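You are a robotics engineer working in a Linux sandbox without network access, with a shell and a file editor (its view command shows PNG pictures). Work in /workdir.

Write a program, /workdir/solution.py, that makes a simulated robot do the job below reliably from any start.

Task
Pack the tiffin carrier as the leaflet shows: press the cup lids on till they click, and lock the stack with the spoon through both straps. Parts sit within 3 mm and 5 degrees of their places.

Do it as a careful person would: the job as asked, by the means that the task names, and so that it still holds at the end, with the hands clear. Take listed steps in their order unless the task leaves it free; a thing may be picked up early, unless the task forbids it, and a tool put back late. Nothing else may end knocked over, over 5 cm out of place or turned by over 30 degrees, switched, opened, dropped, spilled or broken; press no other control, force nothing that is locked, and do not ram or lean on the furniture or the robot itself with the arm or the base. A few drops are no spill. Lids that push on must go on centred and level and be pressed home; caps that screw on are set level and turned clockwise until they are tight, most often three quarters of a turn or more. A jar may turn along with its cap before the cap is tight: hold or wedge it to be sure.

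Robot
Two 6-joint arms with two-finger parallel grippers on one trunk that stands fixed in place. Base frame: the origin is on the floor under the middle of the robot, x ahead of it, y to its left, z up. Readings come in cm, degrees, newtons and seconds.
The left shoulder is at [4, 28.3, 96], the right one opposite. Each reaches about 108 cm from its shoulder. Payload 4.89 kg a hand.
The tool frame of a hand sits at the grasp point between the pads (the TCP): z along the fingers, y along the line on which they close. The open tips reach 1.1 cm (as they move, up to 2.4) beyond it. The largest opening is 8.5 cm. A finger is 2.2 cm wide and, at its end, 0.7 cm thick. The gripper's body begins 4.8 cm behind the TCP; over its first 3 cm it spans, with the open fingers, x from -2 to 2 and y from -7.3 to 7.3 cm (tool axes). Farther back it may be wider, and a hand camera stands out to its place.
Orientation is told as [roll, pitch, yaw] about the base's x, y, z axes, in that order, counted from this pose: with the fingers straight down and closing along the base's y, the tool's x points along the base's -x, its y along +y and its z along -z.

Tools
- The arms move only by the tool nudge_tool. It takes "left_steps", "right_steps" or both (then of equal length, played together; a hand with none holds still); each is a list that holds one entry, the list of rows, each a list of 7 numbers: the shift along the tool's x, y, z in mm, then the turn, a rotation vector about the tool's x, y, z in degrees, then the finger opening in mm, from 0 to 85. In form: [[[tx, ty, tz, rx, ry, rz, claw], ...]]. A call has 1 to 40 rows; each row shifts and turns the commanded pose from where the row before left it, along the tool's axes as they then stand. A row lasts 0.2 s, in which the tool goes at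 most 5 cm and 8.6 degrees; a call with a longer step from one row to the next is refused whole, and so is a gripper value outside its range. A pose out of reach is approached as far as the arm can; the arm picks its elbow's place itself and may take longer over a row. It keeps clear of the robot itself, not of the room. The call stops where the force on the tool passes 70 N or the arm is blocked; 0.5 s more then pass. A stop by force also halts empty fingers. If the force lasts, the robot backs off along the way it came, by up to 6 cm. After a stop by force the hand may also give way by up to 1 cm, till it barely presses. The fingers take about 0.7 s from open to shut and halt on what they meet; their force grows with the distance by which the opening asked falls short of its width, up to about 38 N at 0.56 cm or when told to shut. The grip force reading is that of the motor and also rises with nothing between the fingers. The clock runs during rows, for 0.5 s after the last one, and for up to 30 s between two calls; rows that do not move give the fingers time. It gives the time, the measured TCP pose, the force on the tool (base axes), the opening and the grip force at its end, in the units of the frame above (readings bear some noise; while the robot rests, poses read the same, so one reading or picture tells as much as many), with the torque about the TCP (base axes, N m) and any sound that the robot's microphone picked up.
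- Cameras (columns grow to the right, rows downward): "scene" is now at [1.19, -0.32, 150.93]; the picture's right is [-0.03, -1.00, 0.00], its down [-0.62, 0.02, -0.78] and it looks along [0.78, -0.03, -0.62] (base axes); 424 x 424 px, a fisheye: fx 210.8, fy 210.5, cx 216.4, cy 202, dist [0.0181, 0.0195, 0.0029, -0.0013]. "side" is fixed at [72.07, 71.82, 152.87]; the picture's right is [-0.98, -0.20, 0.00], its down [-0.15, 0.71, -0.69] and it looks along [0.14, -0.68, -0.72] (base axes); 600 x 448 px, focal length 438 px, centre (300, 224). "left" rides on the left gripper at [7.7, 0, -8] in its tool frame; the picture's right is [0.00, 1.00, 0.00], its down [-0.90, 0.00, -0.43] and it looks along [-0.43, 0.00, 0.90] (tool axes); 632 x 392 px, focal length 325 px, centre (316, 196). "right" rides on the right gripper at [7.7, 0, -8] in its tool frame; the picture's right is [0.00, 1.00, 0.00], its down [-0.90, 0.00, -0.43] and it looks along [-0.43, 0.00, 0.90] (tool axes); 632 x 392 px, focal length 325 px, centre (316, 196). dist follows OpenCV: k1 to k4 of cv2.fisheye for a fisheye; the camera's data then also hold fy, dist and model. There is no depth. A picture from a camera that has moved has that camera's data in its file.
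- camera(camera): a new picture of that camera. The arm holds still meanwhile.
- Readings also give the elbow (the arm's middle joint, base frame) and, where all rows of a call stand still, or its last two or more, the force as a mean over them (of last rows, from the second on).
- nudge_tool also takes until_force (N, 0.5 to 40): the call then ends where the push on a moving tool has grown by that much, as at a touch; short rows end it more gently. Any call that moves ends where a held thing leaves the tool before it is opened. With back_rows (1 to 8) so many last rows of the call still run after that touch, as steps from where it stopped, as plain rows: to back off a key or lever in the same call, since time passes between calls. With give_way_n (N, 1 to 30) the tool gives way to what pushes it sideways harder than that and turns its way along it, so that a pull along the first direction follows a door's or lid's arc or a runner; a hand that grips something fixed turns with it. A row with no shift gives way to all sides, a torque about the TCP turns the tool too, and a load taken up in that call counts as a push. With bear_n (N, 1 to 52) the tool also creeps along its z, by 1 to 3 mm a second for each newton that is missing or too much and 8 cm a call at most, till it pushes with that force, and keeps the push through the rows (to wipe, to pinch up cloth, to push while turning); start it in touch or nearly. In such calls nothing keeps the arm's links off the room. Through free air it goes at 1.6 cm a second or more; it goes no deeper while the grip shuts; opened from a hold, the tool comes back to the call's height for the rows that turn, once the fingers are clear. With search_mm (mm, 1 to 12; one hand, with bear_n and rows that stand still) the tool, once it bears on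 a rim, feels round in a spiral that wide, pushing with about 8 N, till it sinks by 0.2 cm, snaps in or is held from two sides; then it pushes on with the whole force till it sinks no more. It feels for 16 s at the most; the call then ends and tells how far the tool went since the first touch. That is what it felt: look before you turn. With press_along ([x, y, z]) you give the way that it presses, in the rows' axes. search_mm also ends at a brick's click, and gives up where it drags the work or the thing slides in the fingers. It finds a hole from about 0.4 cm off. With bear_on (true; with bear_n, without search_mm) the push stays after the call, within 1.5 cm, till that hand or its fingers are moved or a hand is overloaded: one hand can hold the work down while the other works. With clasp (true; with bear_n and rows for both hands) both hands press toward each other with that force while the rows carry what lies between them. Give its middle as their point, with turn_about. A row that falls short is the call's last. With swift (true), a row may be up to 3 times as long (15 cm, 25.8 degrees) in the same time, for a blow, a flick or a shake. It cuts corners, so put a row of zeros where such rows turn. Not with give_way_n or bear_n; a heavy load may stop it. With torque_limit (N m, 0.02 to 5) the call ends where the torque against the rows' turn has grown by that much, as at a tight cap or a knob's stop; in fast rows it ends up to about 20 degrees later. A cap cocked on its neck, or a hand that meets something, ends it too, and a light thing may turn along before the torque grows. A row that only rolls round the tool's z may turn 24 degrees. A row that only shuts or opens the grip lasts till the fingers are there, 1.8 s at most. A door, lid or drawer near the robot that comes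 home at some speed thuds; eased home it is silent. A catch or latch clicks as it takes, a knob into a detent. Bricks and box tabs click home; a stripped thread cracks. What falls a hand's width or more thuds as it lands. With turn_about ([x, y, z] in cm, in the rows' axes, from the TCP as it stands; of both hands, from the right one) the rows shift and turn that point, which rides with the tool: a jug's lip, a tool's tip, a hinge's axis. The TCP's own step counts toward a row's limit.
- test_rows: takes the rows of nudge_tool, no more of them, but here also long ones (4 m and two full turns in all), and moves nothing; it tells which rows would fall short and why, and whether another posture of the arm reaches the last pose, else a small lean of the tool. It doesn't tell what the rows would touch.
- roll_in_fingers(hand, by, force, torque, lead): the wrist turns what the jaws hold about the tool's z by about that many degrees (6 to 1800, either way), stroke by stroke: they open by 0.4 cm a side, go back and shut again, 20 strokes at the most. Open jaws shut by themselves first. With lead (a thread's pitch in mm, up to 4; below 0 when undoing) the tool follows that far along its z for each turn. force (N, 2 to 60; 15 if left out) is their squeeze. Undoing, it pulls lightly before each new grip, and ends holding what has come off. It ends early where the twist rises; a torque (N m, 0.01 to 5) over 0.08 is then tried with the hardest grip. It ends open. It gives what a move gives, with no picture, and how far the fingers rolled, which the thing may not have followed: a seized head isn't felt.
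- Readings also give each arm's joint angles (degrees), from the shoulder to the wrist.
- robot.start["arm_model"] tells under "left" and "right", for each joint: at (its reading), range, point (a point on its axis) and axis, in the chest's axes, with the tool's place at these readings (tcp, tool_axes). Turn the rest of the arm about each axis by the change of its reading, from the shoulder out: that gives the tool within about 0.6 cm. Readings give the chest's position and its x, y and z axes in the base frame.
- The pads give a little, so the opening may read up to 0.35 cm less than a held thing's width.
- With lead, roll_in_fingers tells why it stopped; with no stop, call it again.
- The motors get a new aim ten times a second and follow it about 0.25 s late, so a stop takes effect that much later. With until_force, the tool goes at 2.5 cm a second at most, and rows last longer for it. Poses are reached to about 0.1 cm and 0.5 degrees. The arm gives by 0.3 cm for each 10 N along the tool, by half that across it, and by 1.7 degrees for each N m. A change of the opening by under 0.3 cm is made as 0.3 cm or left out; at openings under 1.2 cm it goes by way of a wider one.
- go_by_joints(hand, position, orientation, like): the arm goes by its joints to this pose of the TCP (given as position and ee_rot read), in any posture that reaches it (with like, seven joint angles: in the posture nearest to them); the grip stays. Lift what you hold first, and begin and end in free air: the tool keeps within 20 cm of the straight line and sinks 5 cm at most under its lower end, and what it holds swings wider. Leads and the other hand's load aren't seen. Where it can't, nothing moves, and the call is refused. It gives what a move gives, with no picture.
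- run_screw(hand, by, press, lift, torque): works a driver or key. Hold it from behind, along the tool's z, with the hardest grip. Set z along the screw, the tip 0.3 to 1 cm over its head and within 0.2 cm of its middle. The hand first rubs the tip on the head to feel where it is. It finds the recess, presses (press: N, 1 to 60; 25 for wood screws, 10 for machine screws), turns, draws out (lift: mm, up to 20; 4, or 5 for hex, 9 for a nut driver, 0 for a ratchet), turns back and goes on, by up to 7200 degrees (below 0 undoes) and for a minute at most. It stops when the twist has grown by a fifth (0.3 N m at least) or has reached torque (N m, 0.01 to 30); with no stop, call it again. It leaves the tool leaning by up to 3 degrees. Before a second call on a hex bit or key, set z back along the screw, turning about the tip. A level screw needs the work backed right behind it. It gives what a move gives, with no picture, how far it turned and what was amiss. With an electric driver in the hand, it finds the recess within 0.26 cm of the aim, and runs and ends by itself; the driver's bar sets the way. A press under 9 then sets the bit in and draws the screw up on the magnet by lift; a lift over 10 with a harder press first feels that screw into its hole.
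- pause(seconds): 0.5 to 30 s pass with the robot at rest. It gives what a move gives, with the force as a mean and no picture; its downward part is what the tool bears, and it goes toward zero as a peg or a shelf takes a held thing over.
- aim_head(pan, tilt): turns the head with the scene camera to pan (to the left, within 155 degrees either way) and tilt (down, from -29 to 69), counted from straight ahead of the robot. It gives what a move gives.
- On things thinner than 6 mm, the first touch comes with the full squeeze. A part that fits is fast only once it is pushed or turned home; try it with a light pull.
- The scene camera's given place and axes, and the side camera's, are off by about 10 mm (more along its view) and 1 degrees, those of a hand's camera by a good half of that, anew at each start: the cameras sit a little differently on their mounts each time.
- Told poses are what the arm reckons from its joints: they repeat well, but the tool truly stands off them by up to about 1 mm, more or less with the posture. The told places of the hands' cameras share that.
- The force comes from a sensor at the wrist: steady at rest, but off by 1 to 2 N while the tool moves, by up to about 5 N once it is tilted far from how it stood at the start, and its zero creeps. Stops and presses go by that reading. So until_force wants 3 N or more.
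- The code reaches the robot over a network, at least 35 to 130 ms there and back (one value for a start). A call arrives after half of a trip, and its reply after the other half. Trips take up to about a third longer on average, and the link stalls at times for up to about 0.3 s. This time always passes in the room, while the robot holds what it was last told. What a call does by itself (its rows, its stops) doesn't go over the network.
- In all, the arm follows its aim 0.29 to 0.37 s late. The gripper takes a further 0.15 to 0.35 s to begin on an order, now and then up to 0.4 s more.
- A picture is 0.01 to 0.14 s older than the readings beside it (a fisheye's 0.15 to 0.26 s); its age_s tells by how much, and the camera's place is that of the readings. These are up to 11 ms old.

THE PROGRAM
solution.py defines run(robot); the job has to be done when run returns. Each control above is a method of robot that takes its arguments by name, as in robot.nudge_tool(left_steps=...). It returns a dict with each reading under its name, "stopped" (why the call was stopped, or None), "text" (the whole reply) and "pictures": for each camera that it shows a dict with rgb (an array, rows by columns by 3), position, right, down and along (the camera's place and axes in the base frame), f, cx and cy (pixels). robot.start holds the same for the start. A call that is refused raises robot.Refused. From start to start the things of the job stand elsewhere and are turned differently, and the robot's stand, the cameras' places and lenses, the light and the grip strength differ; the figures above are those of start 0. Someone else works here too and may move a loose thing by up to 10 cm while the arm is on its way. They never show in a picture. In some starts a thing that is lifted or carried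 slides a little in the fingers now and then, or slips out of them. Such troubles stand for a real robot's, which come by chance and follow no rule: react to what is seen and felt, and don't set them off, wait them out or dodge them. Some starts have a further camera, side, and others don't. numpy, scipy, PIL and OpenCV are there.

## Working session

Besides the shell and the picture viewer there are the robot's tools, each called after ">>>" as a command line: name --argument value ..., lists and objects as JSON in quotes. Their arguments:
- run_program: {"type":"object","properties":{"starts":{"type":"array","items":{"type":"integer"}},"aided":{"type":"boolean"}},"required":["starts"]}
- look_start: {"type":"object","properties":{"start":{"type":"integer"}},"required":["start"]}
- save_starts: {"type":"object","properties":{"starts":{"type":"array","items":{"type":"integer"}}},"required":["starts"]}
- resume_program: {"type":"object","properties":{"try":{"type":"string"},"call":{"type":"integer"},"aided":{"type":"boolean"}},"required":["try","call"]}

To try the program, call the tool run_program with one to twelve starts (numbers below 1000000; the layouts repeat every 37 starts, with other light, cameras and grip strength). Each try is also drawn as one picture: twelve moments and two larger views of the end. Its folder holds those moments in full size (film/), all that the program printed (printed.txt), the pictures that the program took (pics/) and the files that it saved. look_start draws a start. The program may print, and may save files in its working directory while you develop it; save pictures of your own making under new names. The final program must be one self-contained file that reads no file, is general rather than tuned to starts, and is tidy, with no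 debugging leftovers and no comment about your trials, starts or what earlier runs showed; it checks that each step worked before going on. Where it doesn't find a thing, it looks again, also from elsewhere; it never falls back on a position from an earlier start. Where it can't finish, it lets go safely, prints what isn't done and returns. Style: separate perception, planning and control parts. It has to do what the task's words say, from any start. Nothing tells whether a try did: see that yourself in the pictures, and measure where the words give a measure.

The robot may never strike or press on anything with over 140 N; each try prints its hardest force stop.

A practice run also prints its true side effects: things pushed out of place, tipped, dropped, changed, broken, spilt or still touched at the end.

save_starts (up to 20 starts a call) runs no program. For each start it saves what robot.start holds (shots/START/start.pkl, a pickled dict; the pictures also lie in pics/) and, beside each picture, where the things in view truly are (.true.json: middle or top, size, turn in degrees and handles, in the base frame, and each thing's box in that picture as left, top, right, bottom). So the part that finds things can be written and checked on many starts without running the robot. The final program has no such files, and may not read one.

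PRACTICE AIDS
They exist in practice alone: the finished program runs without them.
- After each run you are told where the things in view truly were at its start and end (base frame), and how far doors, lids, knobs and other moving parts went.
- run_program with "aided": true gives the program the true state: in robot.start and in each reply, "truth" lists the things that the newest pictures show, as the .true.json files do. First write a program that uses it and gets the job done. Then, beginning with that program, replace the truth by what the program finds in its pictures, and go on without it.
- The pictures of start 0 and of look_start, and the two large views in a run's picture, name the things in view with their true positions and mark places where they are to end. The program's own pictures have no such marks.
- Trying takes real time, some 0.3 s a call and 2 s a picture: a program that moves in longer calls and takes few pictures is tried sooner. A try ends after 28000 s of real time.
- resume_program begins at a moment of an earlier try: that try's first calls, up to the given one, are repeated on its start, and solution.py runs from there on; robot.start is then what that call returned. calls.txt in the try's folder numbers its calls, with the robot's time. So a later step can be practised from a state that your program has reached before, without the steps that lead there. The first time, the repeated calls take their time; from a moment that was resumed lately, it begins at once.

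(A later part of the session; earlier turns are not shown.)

```bash
cd /workdir; cat src/p6_job.py
```

```text
# ======================================================================================
# The job
# ======================================================================================

class Unfinished(Exception):
    """The job can't go on."""


PARKED = {"left": pose([42, 40, 108], FINGERS_DOWN), "right": pose([42, -40, 108], FINGERS_DOWN)}
ATTEMPTS = 10
CLOSE_ENOUGH = 0.65  # share of the allowed error above which a part is put right


class Job:
    def __init__(self, robot):
        self.robot = robot
        self.arms = {side: Arm(robot, side) for side in ARM_BASE}
        self.ready = []  # the sides whose cameras are calibrated
        self.busy = None  # the arm that moved last
        self.scene = None
        self.doubtful = []  # spots that need another look
        self.origin = None  # the pose from which a part was last picked up
        self.stack_views = []  # of the stack as it is now; none if it has been touched since
        self.stack_lost = False

    # ---- moving about

    def travel(self, arm, goal, opening=None):
        """Take the hand through free air, with the other one out of its way."""
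        for other in self.arms.values():
            if other is not arm and norm(other.place - place_of(PARKED[other.side])) > 2:
                self.route(other, PARKED[other.side], WIDE_OPEN)
        self.route(arm, goal, opening)

    def route(self, arm, goal, opening):
        self.busy = arm
        arm.withdraw()
        corners = plan_route(Space(self.scene, arm.side), arm.pose, goal, max(arm.width, opening or 0), arm.held)
        if corners is None:
            raise NoWay("there is no clear way")
        if opening is not None:
            arm.claw = opening
        arm.move(corners)

    def nearest_arm(self, point):
        return self.arms[min(self.ready, key=lambda side: norm(point - ARM_BASE[side]))]

    def look_round(self, arm, target, distance, rolls):
        """Views of the target from several sides."""
        if posture(arm.side, arm.pose).roll * (rolls[-1] - rolls[0]) > 0:
            rolls = rolls[::-1]
        opening, views = None if arm.held else WIDE_OPEN, []
        for roll in rolls:
            tool = plan_view(Space(self.scene, arm.side), target, distance, roll, opening or arm.width, arm.held)
            if tool is not None:
                with contextlib.suppress(NoWay):
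                    self.travel(arm, tool, opening)
                    views.append(arm.look())
        if len(views) < 2:
            raise NoWay("the camera can't get there")
        return views

    # ---- finding the parts

    def locate_boards(self):
        pictures = [picture for name, picture in self.robot.start["pictures"].items() if name != "side"]
        for pan in (0, 40, -40, None):
            boards = find_boards(pictures)
            if min(board.score for board in boards) > 0.1:
                return boards
            if pan is not None:
                self.robot.aim_head(pan=pan, tilt=42)
                pictures.append(self.robot.camera(camera="scene")["pictures"]["scene"])
        raise Unfinished("the boards with the parts can't be seen")

    def survey(self):
        """Look over both boards and the gap between them, and calibrate the cameras on the way."""
        self.scene = scene = Scene(self.locate_boards())
        self.origin = scene.table
        gap_views = []
        for board, shapes, half_size in zip(scene.boards, (SMALL_PARTS, TINS), (32, 36)):
            arm = self.arms[min(ARM_BASE, key=lambda side: norm(board.place - ARM_BASE[side]))]
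            views = self.look_round(arm, board.middle, half_size + 6, range(-150, 151, 60))
            way = np.sign(posture(arm.side, arm.pose).roll)
            views += self.look_round(arm, place_of(scene.table), half_size + 6, (80 * way, -20 * way))
            gap_views += views[-2:]
            if arm.side not in self.ready:
                calibrate_by_pads(views)
                plain = [shape for shape in shapes if shape in (CUP, HANDLE, *TINS)]
                calibrate(views, find_parts(plain, views, board.pose, half_size, tolerance=1.5))
            found = find_parts(shapes, views, board.pose, half_size, scene.parts())
            if arm.side not in self.ready:
                calibrate(views, [part for part in found if part.shape is not DUMPLING], 0.2)
                self.ready.append(arm.side)
            scene.loose += found
            for part in found:
                self.follow(part, views, leeway(part.shape), 0.2)
            seen = refined(board.shape, board.pose, views, found)
            board.pose = level_pose([*seen.place[:2], TABLE_HEIGHT], yaw_of(seen.pose))
        scene.loose += find_parts([FRAME], gap_views, scene.table, 26, scene.parts())

    def look_over(self, spot, turn):
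        """Check the parts round a spot on the table, and look there for those that are missing."""
        scene = self.scene
        centre = level_pose([*spot[:2], TABLE_HEIGHT], yaw_of(scene.table))
        views = self.look_round(self.nearest_arm(spot), place_of(centre), 34, np.arange(-140, 141, 70) + turn)
        for part in [part for part in scene.loose if norm((part.place - spot)[:2]) < 14]:
            if not self.follow(part, views, leeway(part.shape)):
                scene.remove(part)
        if scene.missing():
            scene.loose += find_parts(scene.missing(), views, centre, 22, scene.parts())

    def look_inside(self):
        """Look for the missing parts in the open top of the stack."""
        scene = self.scene
        floor = scene.stack.pose @ pose(place_of(scene.waiting()[0].seat)[2] * UP)
        known = [part for part in scene.parts() if part.shape in (CLOSED_CUP, *scene.missing())]
        finds = find_parts(scene.missing(), self.stack_views, floor, 8, known, tolerance=3)
        scene.loose += [part for part in finds if scene.in_stack(part.place)]

    def search(self):
        """Look at the doubtful spots, and then all over the table while a part is missing."""
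        scene = self.scene
        while self.doubtful:
            self.look_over(self.doubtful.pop(), 0)
        everywhere = [apply(scene.table, [x, y, 0]) for y in (-42, -22, 0, 22, 42) for x in (-7, 7)]
        everywhere.sort(key=lambda spot: norm(spot - place_of(self.origin)))
        for number, spot in enumerate([place_of(self.origin), *everywhere]):
            if scene.missing():
                with contextlib.suppress(NoWay):
                    self.look_over(spot, 3 * number)
            if scene.missing() and scene.stack and number == 0:
                self.look_inside()
        if scene.missing():
            raise Unfinished(f"the {scene.missing()[0].name} can't be found")

    def follow(self, part, views, freedom, slack=0.5):
        """Refine a part's pose from the views; tells whether they bear it out."""
        others = self.scene.parts(without=part)
        seen = fit(part, views, freedom, others, slack)
        if seen.score < part.shape.least_score - 0.07 or part.shape is DUMPLING and not looks_right(seen, views):
            return False
        level = settled(seen, self.scene.rest_heights(seen))
        if level:
            seen = fit(level, views, leeway(part.shape, height=0.001, tilt=0.01), others, slack=0.2)
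        part.pose, part.score = seen.pose, seen.score
        return True

    def measure_stack(self, views, yaw):
        """The stack as the views show it, turned by about this much at most."""
        stack = self.scene.stack
        seen = fit(stack, views, [1.0, 1.0, 0.3, 0.01, 0.01, yaw], self.scene.parts(without=stack))
        if seen.score < 0.33:
            self.stack_lost = True
            raise Setback("the carrier isn't where it was")
        return seen

    def find_stack(self):
        scene = self.scene
        views = self.look_round(self.busy, scene.stack.middle, 34, range(-140, 141, 70))
        finds = find_parts([scene.stack.shape], views, scene.stack.pose, 14, height=scene.stack.shape.height)
        if not finds:
            raise Setback("the carrier can't be found")
        scene.move_stack(finds[0])
        self.stack_lost = False

    def inspect(self):
        """Measure the stack and what lies open in it."""
        scene = self.scene
        top = max((part.middle[2] for part in scene.packed.values()), default=scene.stack.middle[2])
        views = self.look_round(self.busy, np.append(scene.stack.place[:2], top), 26, (-115, 0, 115))
        scene.move_stack(self.measure_stack(views, yaw=10.0))
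        for part in list(scene.packed.values()):
            if not self.follow(part, views, leeway(part.shape)):
                scene.remove(part)
        self.stack_views = views

    def take_stock(self):
        """Free the hands and make sure where everything is."""
        if self.stack_lost:
            self.find_stack()
        self.free_hands()
        if self.scene.stack and not self.stack_views:
            self.inspect()
        self.search()

    # ---- handling

    def grasp(self, part, plan):
        """Close the fingers on the part, after two looks at it on the way."""
        arm, grip, scene = self.arms[plan.side], GRIPS[part.shape], self.scene
        inside, views = scene.in_stack(part.place), []
        freedom = leeway(part.shape, height=0.1, tilt=0.7)
        for stop in (0, 1, 2):
            way = way_to(scene, part.shape, part.pose, plan.grasp)
            if stop == 0:
                self.travel(arm, way[0], grip.release + 0.3 if inside else grip.opening)
            else:
                arm.way_out = way[stop - 1::-1]
                arm.creep([way[stop]])
            if stop < 2:
                views.append(arm.look())
                if not (self.follow(replace(part), views[-1:], freedom) and self.follow(part, views, freedom)):
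                    scene.remove(part)
                    raise Setback(f"the {part.shape.name} isn't where it was")
        scene.remove(part)
        self.origin = part.pose
        arm.take_hold(part, grip, plan.grasp)
        if not inside:
            arm.way_out = arm.way_out[:1]
        return arm

    def bring(self, arm, target):
        """Carry the held part to just before target(), a pose that is measured anew on the way."""
        def way():
            return way_to(self.scene, arm.held.shape, target(), inverse(arm.held.pose))

        inside, views = self.scene.in_stack(place_of(target())), []
        self.travel(arm, way()[0 if inside else 1])
        for _ in range(2 if inside else 1):
            if views:
                arm.way_out = way()[:1]
                arm.creep(way()[:2])
            views.append(arm.look())
            if inside:
                self.scene.move_stack(self.measure_stack(views, yaw=0.1))
        arm.way_out = way()[1::-1]

    def seat(self, arm, target):
        """Set the held part on its seat; where it comes to rest too high, try a little to the side."""
        def lowered(offset):
            goal = shifted(target @ inverse(arm.held.pose), self.scene.stack.pose[:3, :2] @ offset)
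            return arm.lower(goal, seating.rim)

        seating, heights = SEATINGS.get(arm.held.shape, Seating([(0, 0)])), []
        for offset in seating.offsets:
            heights.append(lowered(offset))
            if heights[-1] < max(seating.too_high, min(heights[0] - 0.3, 0.8)):
                return
            arm.creep([shifted(arm.pose, max(0.35, seating.rim + 0.8 - heights[-1]) * UP)])
            arm.look()
        if min(heights) > 0.8:
            raise Setback(f"the {arm.held.shape.name} won't go down")
        lowered(seating.offsets[np.argmin(heights)])

    def set_down(self, arm, spots):
        """Put the held part at the first of these poses that the hand can get to."""
        for spot in spots:
            turn = plan_turn(self.scene, arm.side, arm.held, spot)
            if turn is not None:
                target = spot @ turned(UP, turn)
                self.bring(arm, lambda: target)
                arm.lower(target @ inverse(arm.held.pose))
                self.scene.loose.append(arm.let_go())
                arm.withdraw()
                return
        raise Unfinished(f"there is no free place for the {arm.held.shape.name}")

    def free_hands(self):
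        """Put a held part back where it came from, if it lay level on the table there, or else near by."""
        for arm in self.arms.values():
            arm.withdraw()
            if arm.held:
                fit_for_it = tilt_of(self.origin) < 1 and place_of(self.origin)[2] < TABLE_HEIGHT + 3
                own = [self.origin] * (fit_for_it and not self.scene.in_stack(place_of(self.origin)))
                self.set_down(arm, own + free_spots(self.scene, arm.held, self.origin))

    def shift(self, part, wished):
        """Stand a part level on a free spot near the wished pose."""
        spots = free_spots(self.scene, part, wished)
        for number, spot in enumerate(spots):
            plan = plan_transfer(self.scene, self.ready, part, spot)
            if plan:
                return self.set_down(self.grasp(part, plan), spots[number:])
        self.scene.remove(part)
        self.origin = part.pose
        raise Setback(f"the hands can't get at the {part.shape.name}")

    def fetch(self, step, offset=np.eye(4)):
        """Bring a part for the step to just before its seat, or a pose off it. Gives the arm and that pose."""
        def target():
            return scene.seat_of(step) @ offset @ turned(UP, plan.turn)

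        scene = self.scene
        for part in scene.candidates(step):
            plan = plan_transfer(scene, self.ready, part, scene.seat_of(step) @ offset)
            if plan:
                arm = self.grasp(part, plan)
                self.bring(arm, target)
                return arm, target()
        part = scene.candidates(step)[0]
        self.shift(part, part.pose)
        raise Setback(f"the {part.shape.name} had to be put where it can be gripped")

    def thread(self, arm, seat):
        """Slide the held spoon home. Where its tip butts on a strap, draw back and aim it a little differently."""
        def at(short, aim):
            return [threading_pose(seat, arm.held, short, *aim)]

        good_aim = np.zeros(2)
        for before, beyond in STRAPS:
            if place_of(inverse(seat) @ arm.pose @ arm.held.pose)[0] > beyond:
                for aim in good_aim + AIMS:
                    arm.creep(at(before, aim))
                    arm.way_out = at(STRAPS[0][0] + 1, good_aim)
                    if not arm.feel(at(beyond, aim), 3.0, 0.07):
                        good_aim = aim
                        break
                else:
                    raise Setback("the spoon won't go through the straps")
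        arm.creep(at(0, good_aim))

    # ---- the steps

    def set_up_frame(self, step):
        """Stand the frame at the front of the gap, with its straps to the left and to the right."""
        scene = self.scene
        wished = scene.table @ level_pose(-9 * X, -90)
        self.shift(scene.candidates(step)[0], wished)
        scene.stack = Part(FRAME, level_pose([*scene.loose.pop().place[:2], TABLE_HEIGHT], yaw_of(wished)))
        scene.done.append(step)

    def install(self, step):
        arm, target = self.fetch(step)
        self.seat(arm, target)
        self.scene.packed[step] = arm.let_go()

    def close_cup(self, step):
        arm, target = self.fetch(step)
        arm.heard = ""
        self.seat(arm, target)
        if not arm.press_till_snap():
            raise Setback("the lid didn't click")
        self.scene.done.append(step)
        self.scene.packed[step.cup].shape = CLOSED_CUP
        arm.feel([shifted(arm.pose, 0.2 * UP)], 9.0, 0.1)  # so that the fingertips don't drag the cup
        arm.let_go()

    def lock(self, step):
        """Thread the spoon through both straps; one that is in them already is only slid home."""
        scene, spoon = self.scene, self.scene.candidates(step)[0]
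        if spoon.place[2] > TABLE_HEIGHT + 10:
            plan = plan_transfer(scene, self.ready, spoon, scene.seat_of(step))
            if plan is None:
                raise Setback("the hands can't get at the spoon")
            arm = self.grasp(spoon, plan)
            arm.way_out = [threading_pose(scene.seat_of(step), arm.held, STRAPS[0][0] + 1)]
        else:
            arm, target = self.fetch(step, pose((STRAPS[0][0] + 4) * X))
            arm.creep([target @ inverse(arm.held.pose)])
            self.measure_stack([arm.look()], yaw=0.1)
        self.thread(arm, scene.seat_of(step))
        arm.way_out = way_to(scene, SPOON, arm.pose @ arm.held.pose, inverse(arm.held.pose))[1::-1]
        scene.packed[step] = arm.let_go()

    def is_done(self, step, tries):
        """A part that has been put right several times may use up its whole tolerance."""
        if step not in self.scene.packed:
            return step in self.scene.done
        return misfit(self.scene.packed[step], self.scene.seat_of(step)) < CLOSE_ENOUGH + 0.15 * max(tries - 1, 0)

    def complete(self, tier):
        """Work at a group of steps till the pictures show that all of them are done."""
        methods = {FRAME: self.set_up_frame, LID: self.close_cup, SPOON: self.lock}
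        tries = dict.fromkeys(tier, 0)
        for _ in range(ATTEMPTS + 2 * len(tier)):
            try:
                self.take_stock()
                step = next((step for step in tier if not self.is_done(step, tries[step])), None)
                if step is None:
                    return self.scene.finish(tier)
                tries[step] += 1
                self.stack_views = []
                methods.get(step.shape, self.install)(step)
            except Setback as setback:
                print(f"Setback: {setback}.")
                self.doubtful = [self.busy.place]
        raise Unfinished("too many tries have failed")

    def do(self):
        self.survey()
        for tier in TIERS:
            self.complete(tier)

    def leave(self):
        """Put down what is held and take both hands clear."""
        for _ in range(ATTEMPTS):
            try:
                self.free_hands()
                for arm in self.arms.values():
                    self.route(arm, PARKED[arm.side], WIDE_OPEN)
                return
            except (Setback, Unfinished) as setback:
                print(f"Setback: {setback}.")


def run(robot):
    job = Job(robot)
    try:
        job.do()
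        print("The carrier is packed and locked.")
    except (Setback, Unfinished, robot.Refused) as trouble:
        done = job.scene.done if job.scene else []
        print(f"Stopped: {trouble}. Not done:", ", ".join(step.name for step in STEPS if step not in done))
    if job.scene:
        job.leave()
```

```bash
cd /workdir; cat src/p5_control.py; cat dev/trace.py
```

```text
# ======================================================================================
# Control
# ======================================================================================

class Setback(Exception):
    """Something went wrong that a fresh look and another try may put right."""


class NoWay(Setback):
    """The arm can't get to where it should go."""


class Arm:
    """One arm with its hand and camera. Poses are in the frame in which its pictures are told."""

    def __init__(self, robot, side):
        self.robot, self.side, self.lens = robot, side, Lens()
        self.claw = WIDE_OPEN  # the opening asked for
        self.held = None  # the part between the fingers, with its pose in the tool frame
        self.least_width = 0.0  # below which the fingers have lost it
        self.way_out = []  # poses that lead back into free air
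        self.bias = np.zeros(3)  # of the tool's reading against the camera's
        self.heard = ""
        self.read(robot.start)

    def read(self, reply):
        def own(name):
            return reply[f"{self.side}_{name}"]

        axes = Rotation.from_euler("xyz", own("ee_rot"), degrees=True).as_matrix() @ FINGERS_DOWN
        self.pose, self.width = pose(own("position") - self.bias, axes), own("gripper_width")
        self.force = np.array(reply.get(f"{self.side}_mean force", own("wrist_force")))
        self.heard += str(reply.get("heard", ""))

    @property
    def place(self):
        return place_of(self.pose)

    def look(self):
        """A new view, in which the held part is measured too."""
        view = View(self.robot.camera(camera=self.side)["pictures"][self.side], self.lens, self.width)
        self.bias += self.place - place_of(view.tool)
        self.pose = view.tool
        if self.held:
            view.held = seen_in_hand(self.held, view)
            self.held.pose = inverse(view.tool) @ view.held.pose
        return view

    def send(self, rows, **options):
        """Run rows of six numbers at the present opening. Gives the reason if they were cut short."""
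        rows = [[*map(float, row * [10, 10, 10, 1, 1, 1]), 10.0 * self.claw] for row in rows]
        for first in range(0, len(rows), 40):
            reply = self.robot.nudge_tool(**{f"{self.side}_steps": [rows[first:first + 40]]}, **options)
            self.read(reply)
            if self.held and self.width < self.least_width:
                name, self.held = self.held.shape.name, None
                raise Setback(f"the {name} slipped out of the fingers")
            if reply["stopped"]:
                return reply["stopped"]
        return ""

    def go(self, corners, stride, turn, **options):
        """Go along straight legs. Tells whether a touch ended it.

        A soft part is at times reported lost while it is still held, so that alone ends nothing.
        """
        for corner in corners:
            for _ in range(8):
                poses = path_through(self.side, [self.pose, corner], stride, turn)
                rows = [step_of(inverse(a) @ b) for a, b in zip(poses, poses[1:])]
                stop = self.send([*rows, np.zeros(6), np.zeros(6)], **options)
                if "left the tool" not in stop:
                    break
            if stop:
                return True
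        return False

    def move(self, corners):
        """Go briskly through free air."""
        if self.go(corners, 3.0 if self.held else 4.5, 8.3) or norm(self.place - place_of(corners[-1])) > 1:
            raise NoWay("the arm was held up on its way")

    def feel(self, corners, force, stride):
        """Go slowly, up to a touch with this force. Tells whether there was one."""
        return self.go(corners, stride, 4 * stride + 1, until_force=force)

    def creep(self, corners, force=6.0):
        """Go slowly where there is little room and nothing should be touched."""
        if self.feel(corners, force, 0.5):
            raise Setback("the hand touched something")

    def wait(self, rows=3):
        self.send([np.zeros(6)] * rows)

    def set_claw(self, opening):
        if opening != self.claw:
            self.claw = opening
            self.wait(1)

    def take_hold(self, part, grip, grasp):
        """Close the fingers, gently if the part is soft, and check that it is between them."""
        opening = self.claw
        if grip.squeeze:
            for margin in (0.68, 0.34):
                self.set_claw(grip.squeeze + margin)
        self.set_claw(grip.squeeze)
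        self.wait(2)
        if abs(self.width - grip.width) > 0.25:
            self.set_claw(opening)
            raise Setback(f"the fingers didn't close on the {part.shape.name}")
        self.held, self.least_width = replace(part, pose=inverse(grasp)), self.width - 0.2

    def let_go(self):
        """Gives the part that was held, at the pose where it was let go."""
        part, self.held = replace(self.held, pose=self.pose @ self.held.pose), None
        self.set_claw(GRIPS[part.shape].release)
        self.wait(2)
        return part

    def lower(self, goal, rim=0.0):
        """Feel the held part down, with care at the height of a rim that it may catch on.

        Tells how far above the goal it came to rest.
        """
        def height():
            return self.place[2] - place_of(goal)[2]

        quick, slow, free = (5.0, 0.4), (4.0, 0.08), self.force[2]
        stages = [(height(), *quick), *([(rim + 0.4, *quick), (rim - 0.5, *slow)] if rim else []), (0.9, *quick),
                  (0.0, 3.0, 0.08) if self.held.shape is DUMPLING else (-0.5, *slow)]
        for level, force, stride in stages:
            if level <= height():
                if self.feel([shifted(goal, level * UP)], force, stride) or self.force[2] > free + 1.5:
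                    break
        return height()

    def press_till_snap(self):
        """Push straight down, harder each time. Tells whether a snap was heard."""
        for force in (22.0, 28.0, 34.0):
            self.feel([shifted(self.pose, -1.9 * UP)], force, 0.05)
            if "snap" in self.heard:
                return True
        return False

    def withdraw(self):
        """Back out into free air the way the hand came."""
        while self.way_out:
            if place_of(self.way_out[0])[2] > self.place[2] - 0.5:
                self.creep(self.way_out[:1], force=9.0)
            self.way_out.pop(0)


# ---- dev only
import time as _t, traceback as _tb, contextlib as _cl, pickle as _pk
np.set_printoptions(precision=2,suppress=True,linewidth=220)
_NAMES={'frame':'tiffin frame','stack':'tiffin frame','spoon':'locking spoon','lid':'relish cup lid','cover':'tiffin cover','divider':'tiffin divider','dumpling':'fried dumpling','deep tin':'deep tiffin tin','flatbread tin':'flatbread tin','cup':'relish cup','closed cup':'relish cup','handle':'tiffin handle'}
_SHAPES={v.name:v for v in list(globals().values()) if isinstance(v,Shape)}
_RESUME=None
class _Rec:
    def __init__(s,robot):
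        s._r=robot; s.start=robot.start; s.Refused=robot.Refused; s.log=[('start',{},robot.start)]; s.truth=robot.start.get('truth') or []; s.t0=_t.time(); s.time=0
    def __getattr__(s,n):
        f=getattr(s._r,n)
        def g(**kw):
            r=f(**kw); s.time=r.get('time_s',s.time)
            if r.get('truth') and n=='camera': s.truth=r['truth']
            q=dict(r); q['pictures']={k:{**p,'rgb':None} for k,p in r.get('pictures',{}).items()}
            s.log.append((n,kw,q))
            if r.get('stopped') and 'by as much as was asked' not in r['stopped'] or r.get('heard'): _say('   REPLY',(r.get('stopped') or '')[:130],r.get('heard',''))
            return r
        return g
def _say(*a): print(f'[{len(_R.log)-1}]',*a,flush=True)
def _true(part,truth=None):
    c=[t for t in (truth or _R.truth) if t['name']==_NAMES.get(part.shape.name)]
    if not c: return None
    t=min(c,key=lambda t:norm(np.array(t['centre'])-part.middle)); c=np.array(t['centre'],float); c[2]-=t['size'][2]/2
    if 'spoon' in part.shape.name: c[2]+=.5
    if part.shape is DIVIDER: c=c-1.35*heading(t['yaw']+90)
    return c,t['yaw'],t['tilt']
def _err(part):
    t=_true(part); s=f'{part.shape.name} s{part.score:.2f} tilt {tilt_of(part.pose):.1f}'
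    if t is None or norm(part.place-t[0])>4: return s+f' at {part.place}'
    per=part.shape.period or (180 if part.shape.name=='stack' else 0)
    return s+f'/{t[2]} err {part.place-t[0]}'+(f' yaw {wrapped(yaw_of(part.pose)-t[1],per):.1f}' if per else '')
def _wrap(cls,name,before=None,after=None):
    f=getattr(cls,name,None)
    if f is None: return
    def g(s,*a,**k):
        m=before(s,*a,**k) if before else None
        r=f(s,*a,**k)
        if after: after(s,r,m,*a,**k)
        return r
    setattr(cls,name,g)
def _state(j):
    sc=j.scene; P=lambda p:(p.shape.name,p.pose.tolist(),float(p.score),float(p.redness))
    _S.append((len(_R.log)-1,dict(boards=[b.pose.tolist() for b in sc.boards],loose=[P(p) for p in sc.loose],stack=sc.stack and sc.stack.pose.tolist(),packed={s.name:P(p) for s,p in sc.packed.items()},done=[s.name for s in sc.done],
        arms={k:(a.lens.correction.tolist(),0,a.bias.tolist(),float(a.claw)) for k,a in j.arms.items()},ready=j.ready,busy=j.busy.side),{k:(a.lens.correction,0) for k,a in j.arms.items()}))
    _pk.dump((_R.log,_S),open('log2.pkl','wb'))
def _restore(j,r,m,robot):
    d=_RESUME
    if not d: return
    ST={s.name:s for s in STEPS}; P=lambda t:Part(_SHAPES[t[0]],np.array(t[1]),t[2],t[3])
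    j.scene=sc=Scene([Part(b,np.array(T)) for b,T in zip(BOARDS,d['boards'])]); sc.loose=[P(t) for t in d['loose']]; j.origin=sc.table
    sc.done=[ST[n] for n in d['done']]; sc.packed={ST[n]:P(t) for n,t in d['packed'].items()}
    if d['stack']:
        sc.stack=Part(FRAME,np.array(d['stack']))
        for s in sc.done[1:]:
            if s.shape.radius>6: sc.stack.shape=joined('stack',sc.stack.shape,s.shape,s.seat,period=180,rests=[0],doubts=FRAME.doubts,least_score=FRAME.least_score)
    for k,(c,z,b,claw) in d['arms'].items():
        a=j.arms[k]; a.lens.correction,a.bias,a.claw=np.array(c),np.array(b),claw; a.read(robot.start)
    j.ready,j.busy=d['ready'],j.arms[d['busy']]
_S=[]
def _insp(j,r,m,*a):
    sc=j.scene; t0=_true(sc.stack)
    for st,p in sc.packed.items():
        e=inverse(sc.stack.pose@st.seat)@p.pose; t=_true(p); tr=''
        if t and t0:
            F=level_pose(t0[0],yaw_of(sc.stack.pose)+wrapped(t0[1]-yaw_of(sc.stack.pose),180)); tr=f'true {apply(inverse(F@st.seat),t[0])} {t[2]}'
        _say(f'  SEAT {st.name} s{p.score:.2f} off {place_of(e)} tilt {tilt_of(e):.1f} yaw {wrapped(yaw_of(e),p.shape.period or .001):.1f} misfit {misfit(p,sc.seat_of(st)):.2f}',tr)
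_wrap(Job,'__init__',after=_restore)
_wrap(Job,'survey',after=lambda j,r,m:_RESUME or _say('survey missing',[s.name for s in j.scene.missing()],[round(float(b.score),2) for b in j.scene.boards],'\n   ',{k:step_of(a.lens.correction) for k,a in j.arms.items()},'\n   ',' '.join(f'{p.shape.name}:{p.score:.2f}/{tilt_of(p.pose):.0f}' for p in j.scene.loose)))
_wrap(Job,'grasp',before=lambda j,p,plan:_say(f'PICK {p.shape.name} {p.place} {plan.side} slant {180-tilt_of(plan.grasp):.0f} merit {plan.merit:.2f} t={_t.time()-_R.t0:.0f} sim={_R.time:.0f}'))
_wrap(Job,'follow',after=lambda j,r,m,p,v,*a:_say('   follow',len(v),r,_err(p),_RAW[0]) if len(v)==2 or not r else None)
_fit=fit
def fit(part,views,freedom,*a,**k):
    r=_fit(part,views,freedom,*a,**k)
    if list(freedom[:3])==[1,1,.3]: _say('   stack',len(views),_err(r))
    elif list(freedom[:3])==[2,2,.1] or (part.shape.name!='stack' and len(views)==3 and freedom[2]==2 and k=={} and len(a)==2): _RAW[0]=f'raw s{r.score:.2f} z {r.place[2]:.2f} t {tilt_of(r.pose):.1f}'
    return r
_RAW=['']
_wrap(Job,'find_stack',after=lambda j,r,m:_say('FOUND STACK',_err(j.scene.stack)))
_wrap(Arm,'feel',after=lambda a,r,m,c,f,s:s==.07 and _say('   thread hit',r,'short',(a.pose@inverse(c[0]))[:3,3]*0+(a.place-place_of(c[0])),'F',a.force))
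_complete,_survey=Job.complete,Job.survey
Job.complete=lambda j,t:None if t[-1] in j.scene.done else _complete(j,t)
Job.survey=lambda j:None if j.scene else _survey(j)
_wrap(Arm,'look',before=lambda a:a.held and a.held.pose.copy(),after=lambda a,v,m:a.held and _say('   held',_err(v.held),'moved',step_of(a.held.pose@inverse(m))))
_wrap(Arm,'lower',after=lambda a,r,m,goal,*k:_say(f'   lowered {r:.2f} miss {a.place-place_of(goal)} F {a.force} w {a.width}'))
_wrap(Job,'inspect',after=_insp)
_wrap(Job,'take_stock',after=lambda j,r,m:(_state(j),_say('  stock')))
_wrap(Job,'look_over',before=lambda j,spot,t:_say('look over',spot,[s.name for s in j.scene.missing()]),after=lambda j,r,m,*a:_say('   now missing',[s.name for s in j.scene.missing()],_err(j.scene.loose[-1]) if j.scene.loose else ''))
_run=run
def run(robot):
    global _R
    _R=_Rec(robot)
    with open('out.txt','w') as f, _cl.redirect_stdout(f):
        try: _run(_R)
        except Exception: print(_tb.format_exc())
        _say(f'END t={_t.time()-_R.t0:.0f} cpu={_t.process_time():.0f} sim={_R.time:.0f}')
    _pk.dump((_R.log,_S),open('log2.pkl','wb'))
    print(''.join(l for l in open('out.txt') if l.startswith(('Setback','Stopped','The carrier','Traceback')))[-600:])
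```

>>> resume_program --try "022_start6" --call 590 --aided true

```text
start 6: the program ran to its end; ended at 1431 s after 46 calls; force stops 0; side effects: none; picture: runs/026_start6/film.png
truly, at the start (base frame, cm): tiffin frame middle [75.9, -6.5, 83.2], turned -54.0 degrees; deep tiffin tin middle [69.5, 13.8, 78.6], turned 151.0 degrees; tiffin cover middle [65.5, 41.8, 76.6], turned -159.0 degrees; flatbread tin middle [83.3, 42.0, 77.4], turned -164.0 degrees; relish cup middle [64.9, -21.5, 77.1], turned 91.0 degrees; tiffin divider middle [83.9, -41.1, 77.4], turned 1.0 degrees; fried dumpling middle [79.8, -20.8, 77.4], turned 91.0 degrees; relish cup middle [65.0, -29.3, 77.1], turned 91.0 degrees; deep tiffin tin middle [85.6, 11.8, 78.3], turned -179.0 degrees; fried dumpling middle [79.9, -27.6, 77.4], turned 131.0 degrees; tiffin handle middle [86.5, -26.2, 79.1], turned -89.0 degrees; relish cup middle [70.7, -38.1, 77.1], turned 33.0 degrees; fried dumpling middle [80.0, -34.4, 77.4], turned 171.0 degrees; locking spoon middle [92.3, -29.6, 76.7], turned -89.0 degrees; relish cup lid middle [72.6, -21.4, 76.7], turned 91.0 degrees; relish cup lid middle [72.7, -29.2, 76.7], turned 91.0 degrees
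truly, at the end (base frame, cm): tiffin frame middle [69.2, -4.7, 83.2], turned -89.0 degrees; deep tiffin tin middle [69.1, -4.7, 77.4], turned 99.0 degrees; tiffin cover middle [69.0, -4.6, 89.5], turned 150.0 degrees; flatbread tin middle [69.1, -4.7, 87.2], turned 154.0 degrees; deep tiffin tin middle [69.1, -4.7, 82.9], turned 79.0 degrees; tiffin handle middle [69.1, -4.7, 93.3], turned -89.0 degrees; locking spoon middle [69.2, -7.0, 90.9], turned -90.0 degrees
The carrier is packed and locked.
```

```bash
cd /workdir; cat runs/026_start6/out.txt | cut -c1-220
```

```text
[7]    stack 3 stack s0.53 tilt 0.0/0 err [-0.06  0.1   0.02] yaw 0.5
[7]   stock
[7] PICK spoon [ 92.36 -29.48  76.74] right slant 26 merit 0.45 t=6 sim=1341
[12]    follow 2 True spoon s0.65 tilt 0.0/0 err [ 0.03  0.11 -0.  ] yaw -0.2 raw s0.68 z 76.68 t 0.1
[19]    held spoon s0.52 tilt 0.3/0 err [ 0.04 -0.03 -0.03] yaw 0.1 moved [ 0.15  0.02  0.   -0.    0.   -0.54]
[21]    held spoon s0.58 tilt 0.4/1 err [ 0.02 -0.   -0.04] yaw 0.4 moved [0.02 0.02 0.   0.   0.   0.26]
[21]    stack 1 stack s0.49 tilt 0.0/0 err [-0.1   0.26 -0.03] yaw 0.5
[23]    thread hit True short [-0.03 -1.67  0.02] F [ 0.5  0.4 -1.9]
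[25]    thread hit False short [-0.01 -0.11 -0.07] F [ 0.39  0.53 -1.82]
[27]    thread hit True short [ 0.1  -0.89 -0.1 ] F [ 0.2 -0.2 -1.5]
[29]    thread hit True short [ 0.03 -0.9   0.  ] F [ 0.1 -0.4 -2. ]
[31]    thread hit False short [-0.03 -0.02 -0.02] F [ 0.4   0.17 -1.75]
[43]    stack 3 stack s0.54 tilt 0.0/0 err [-0.04  0.09  0.03] yaw -0.4
[43]   SEAT spoon s0.65 off [0.03 0.03 0.08] tilt 0.2 yaw -0.2 misfit 0.22 true [ 0.03 -0.04  0.2 ] 0
[43]   stock
The carrier is packed and locked.
[46] END t=61 cpu=1 sim=1431
```

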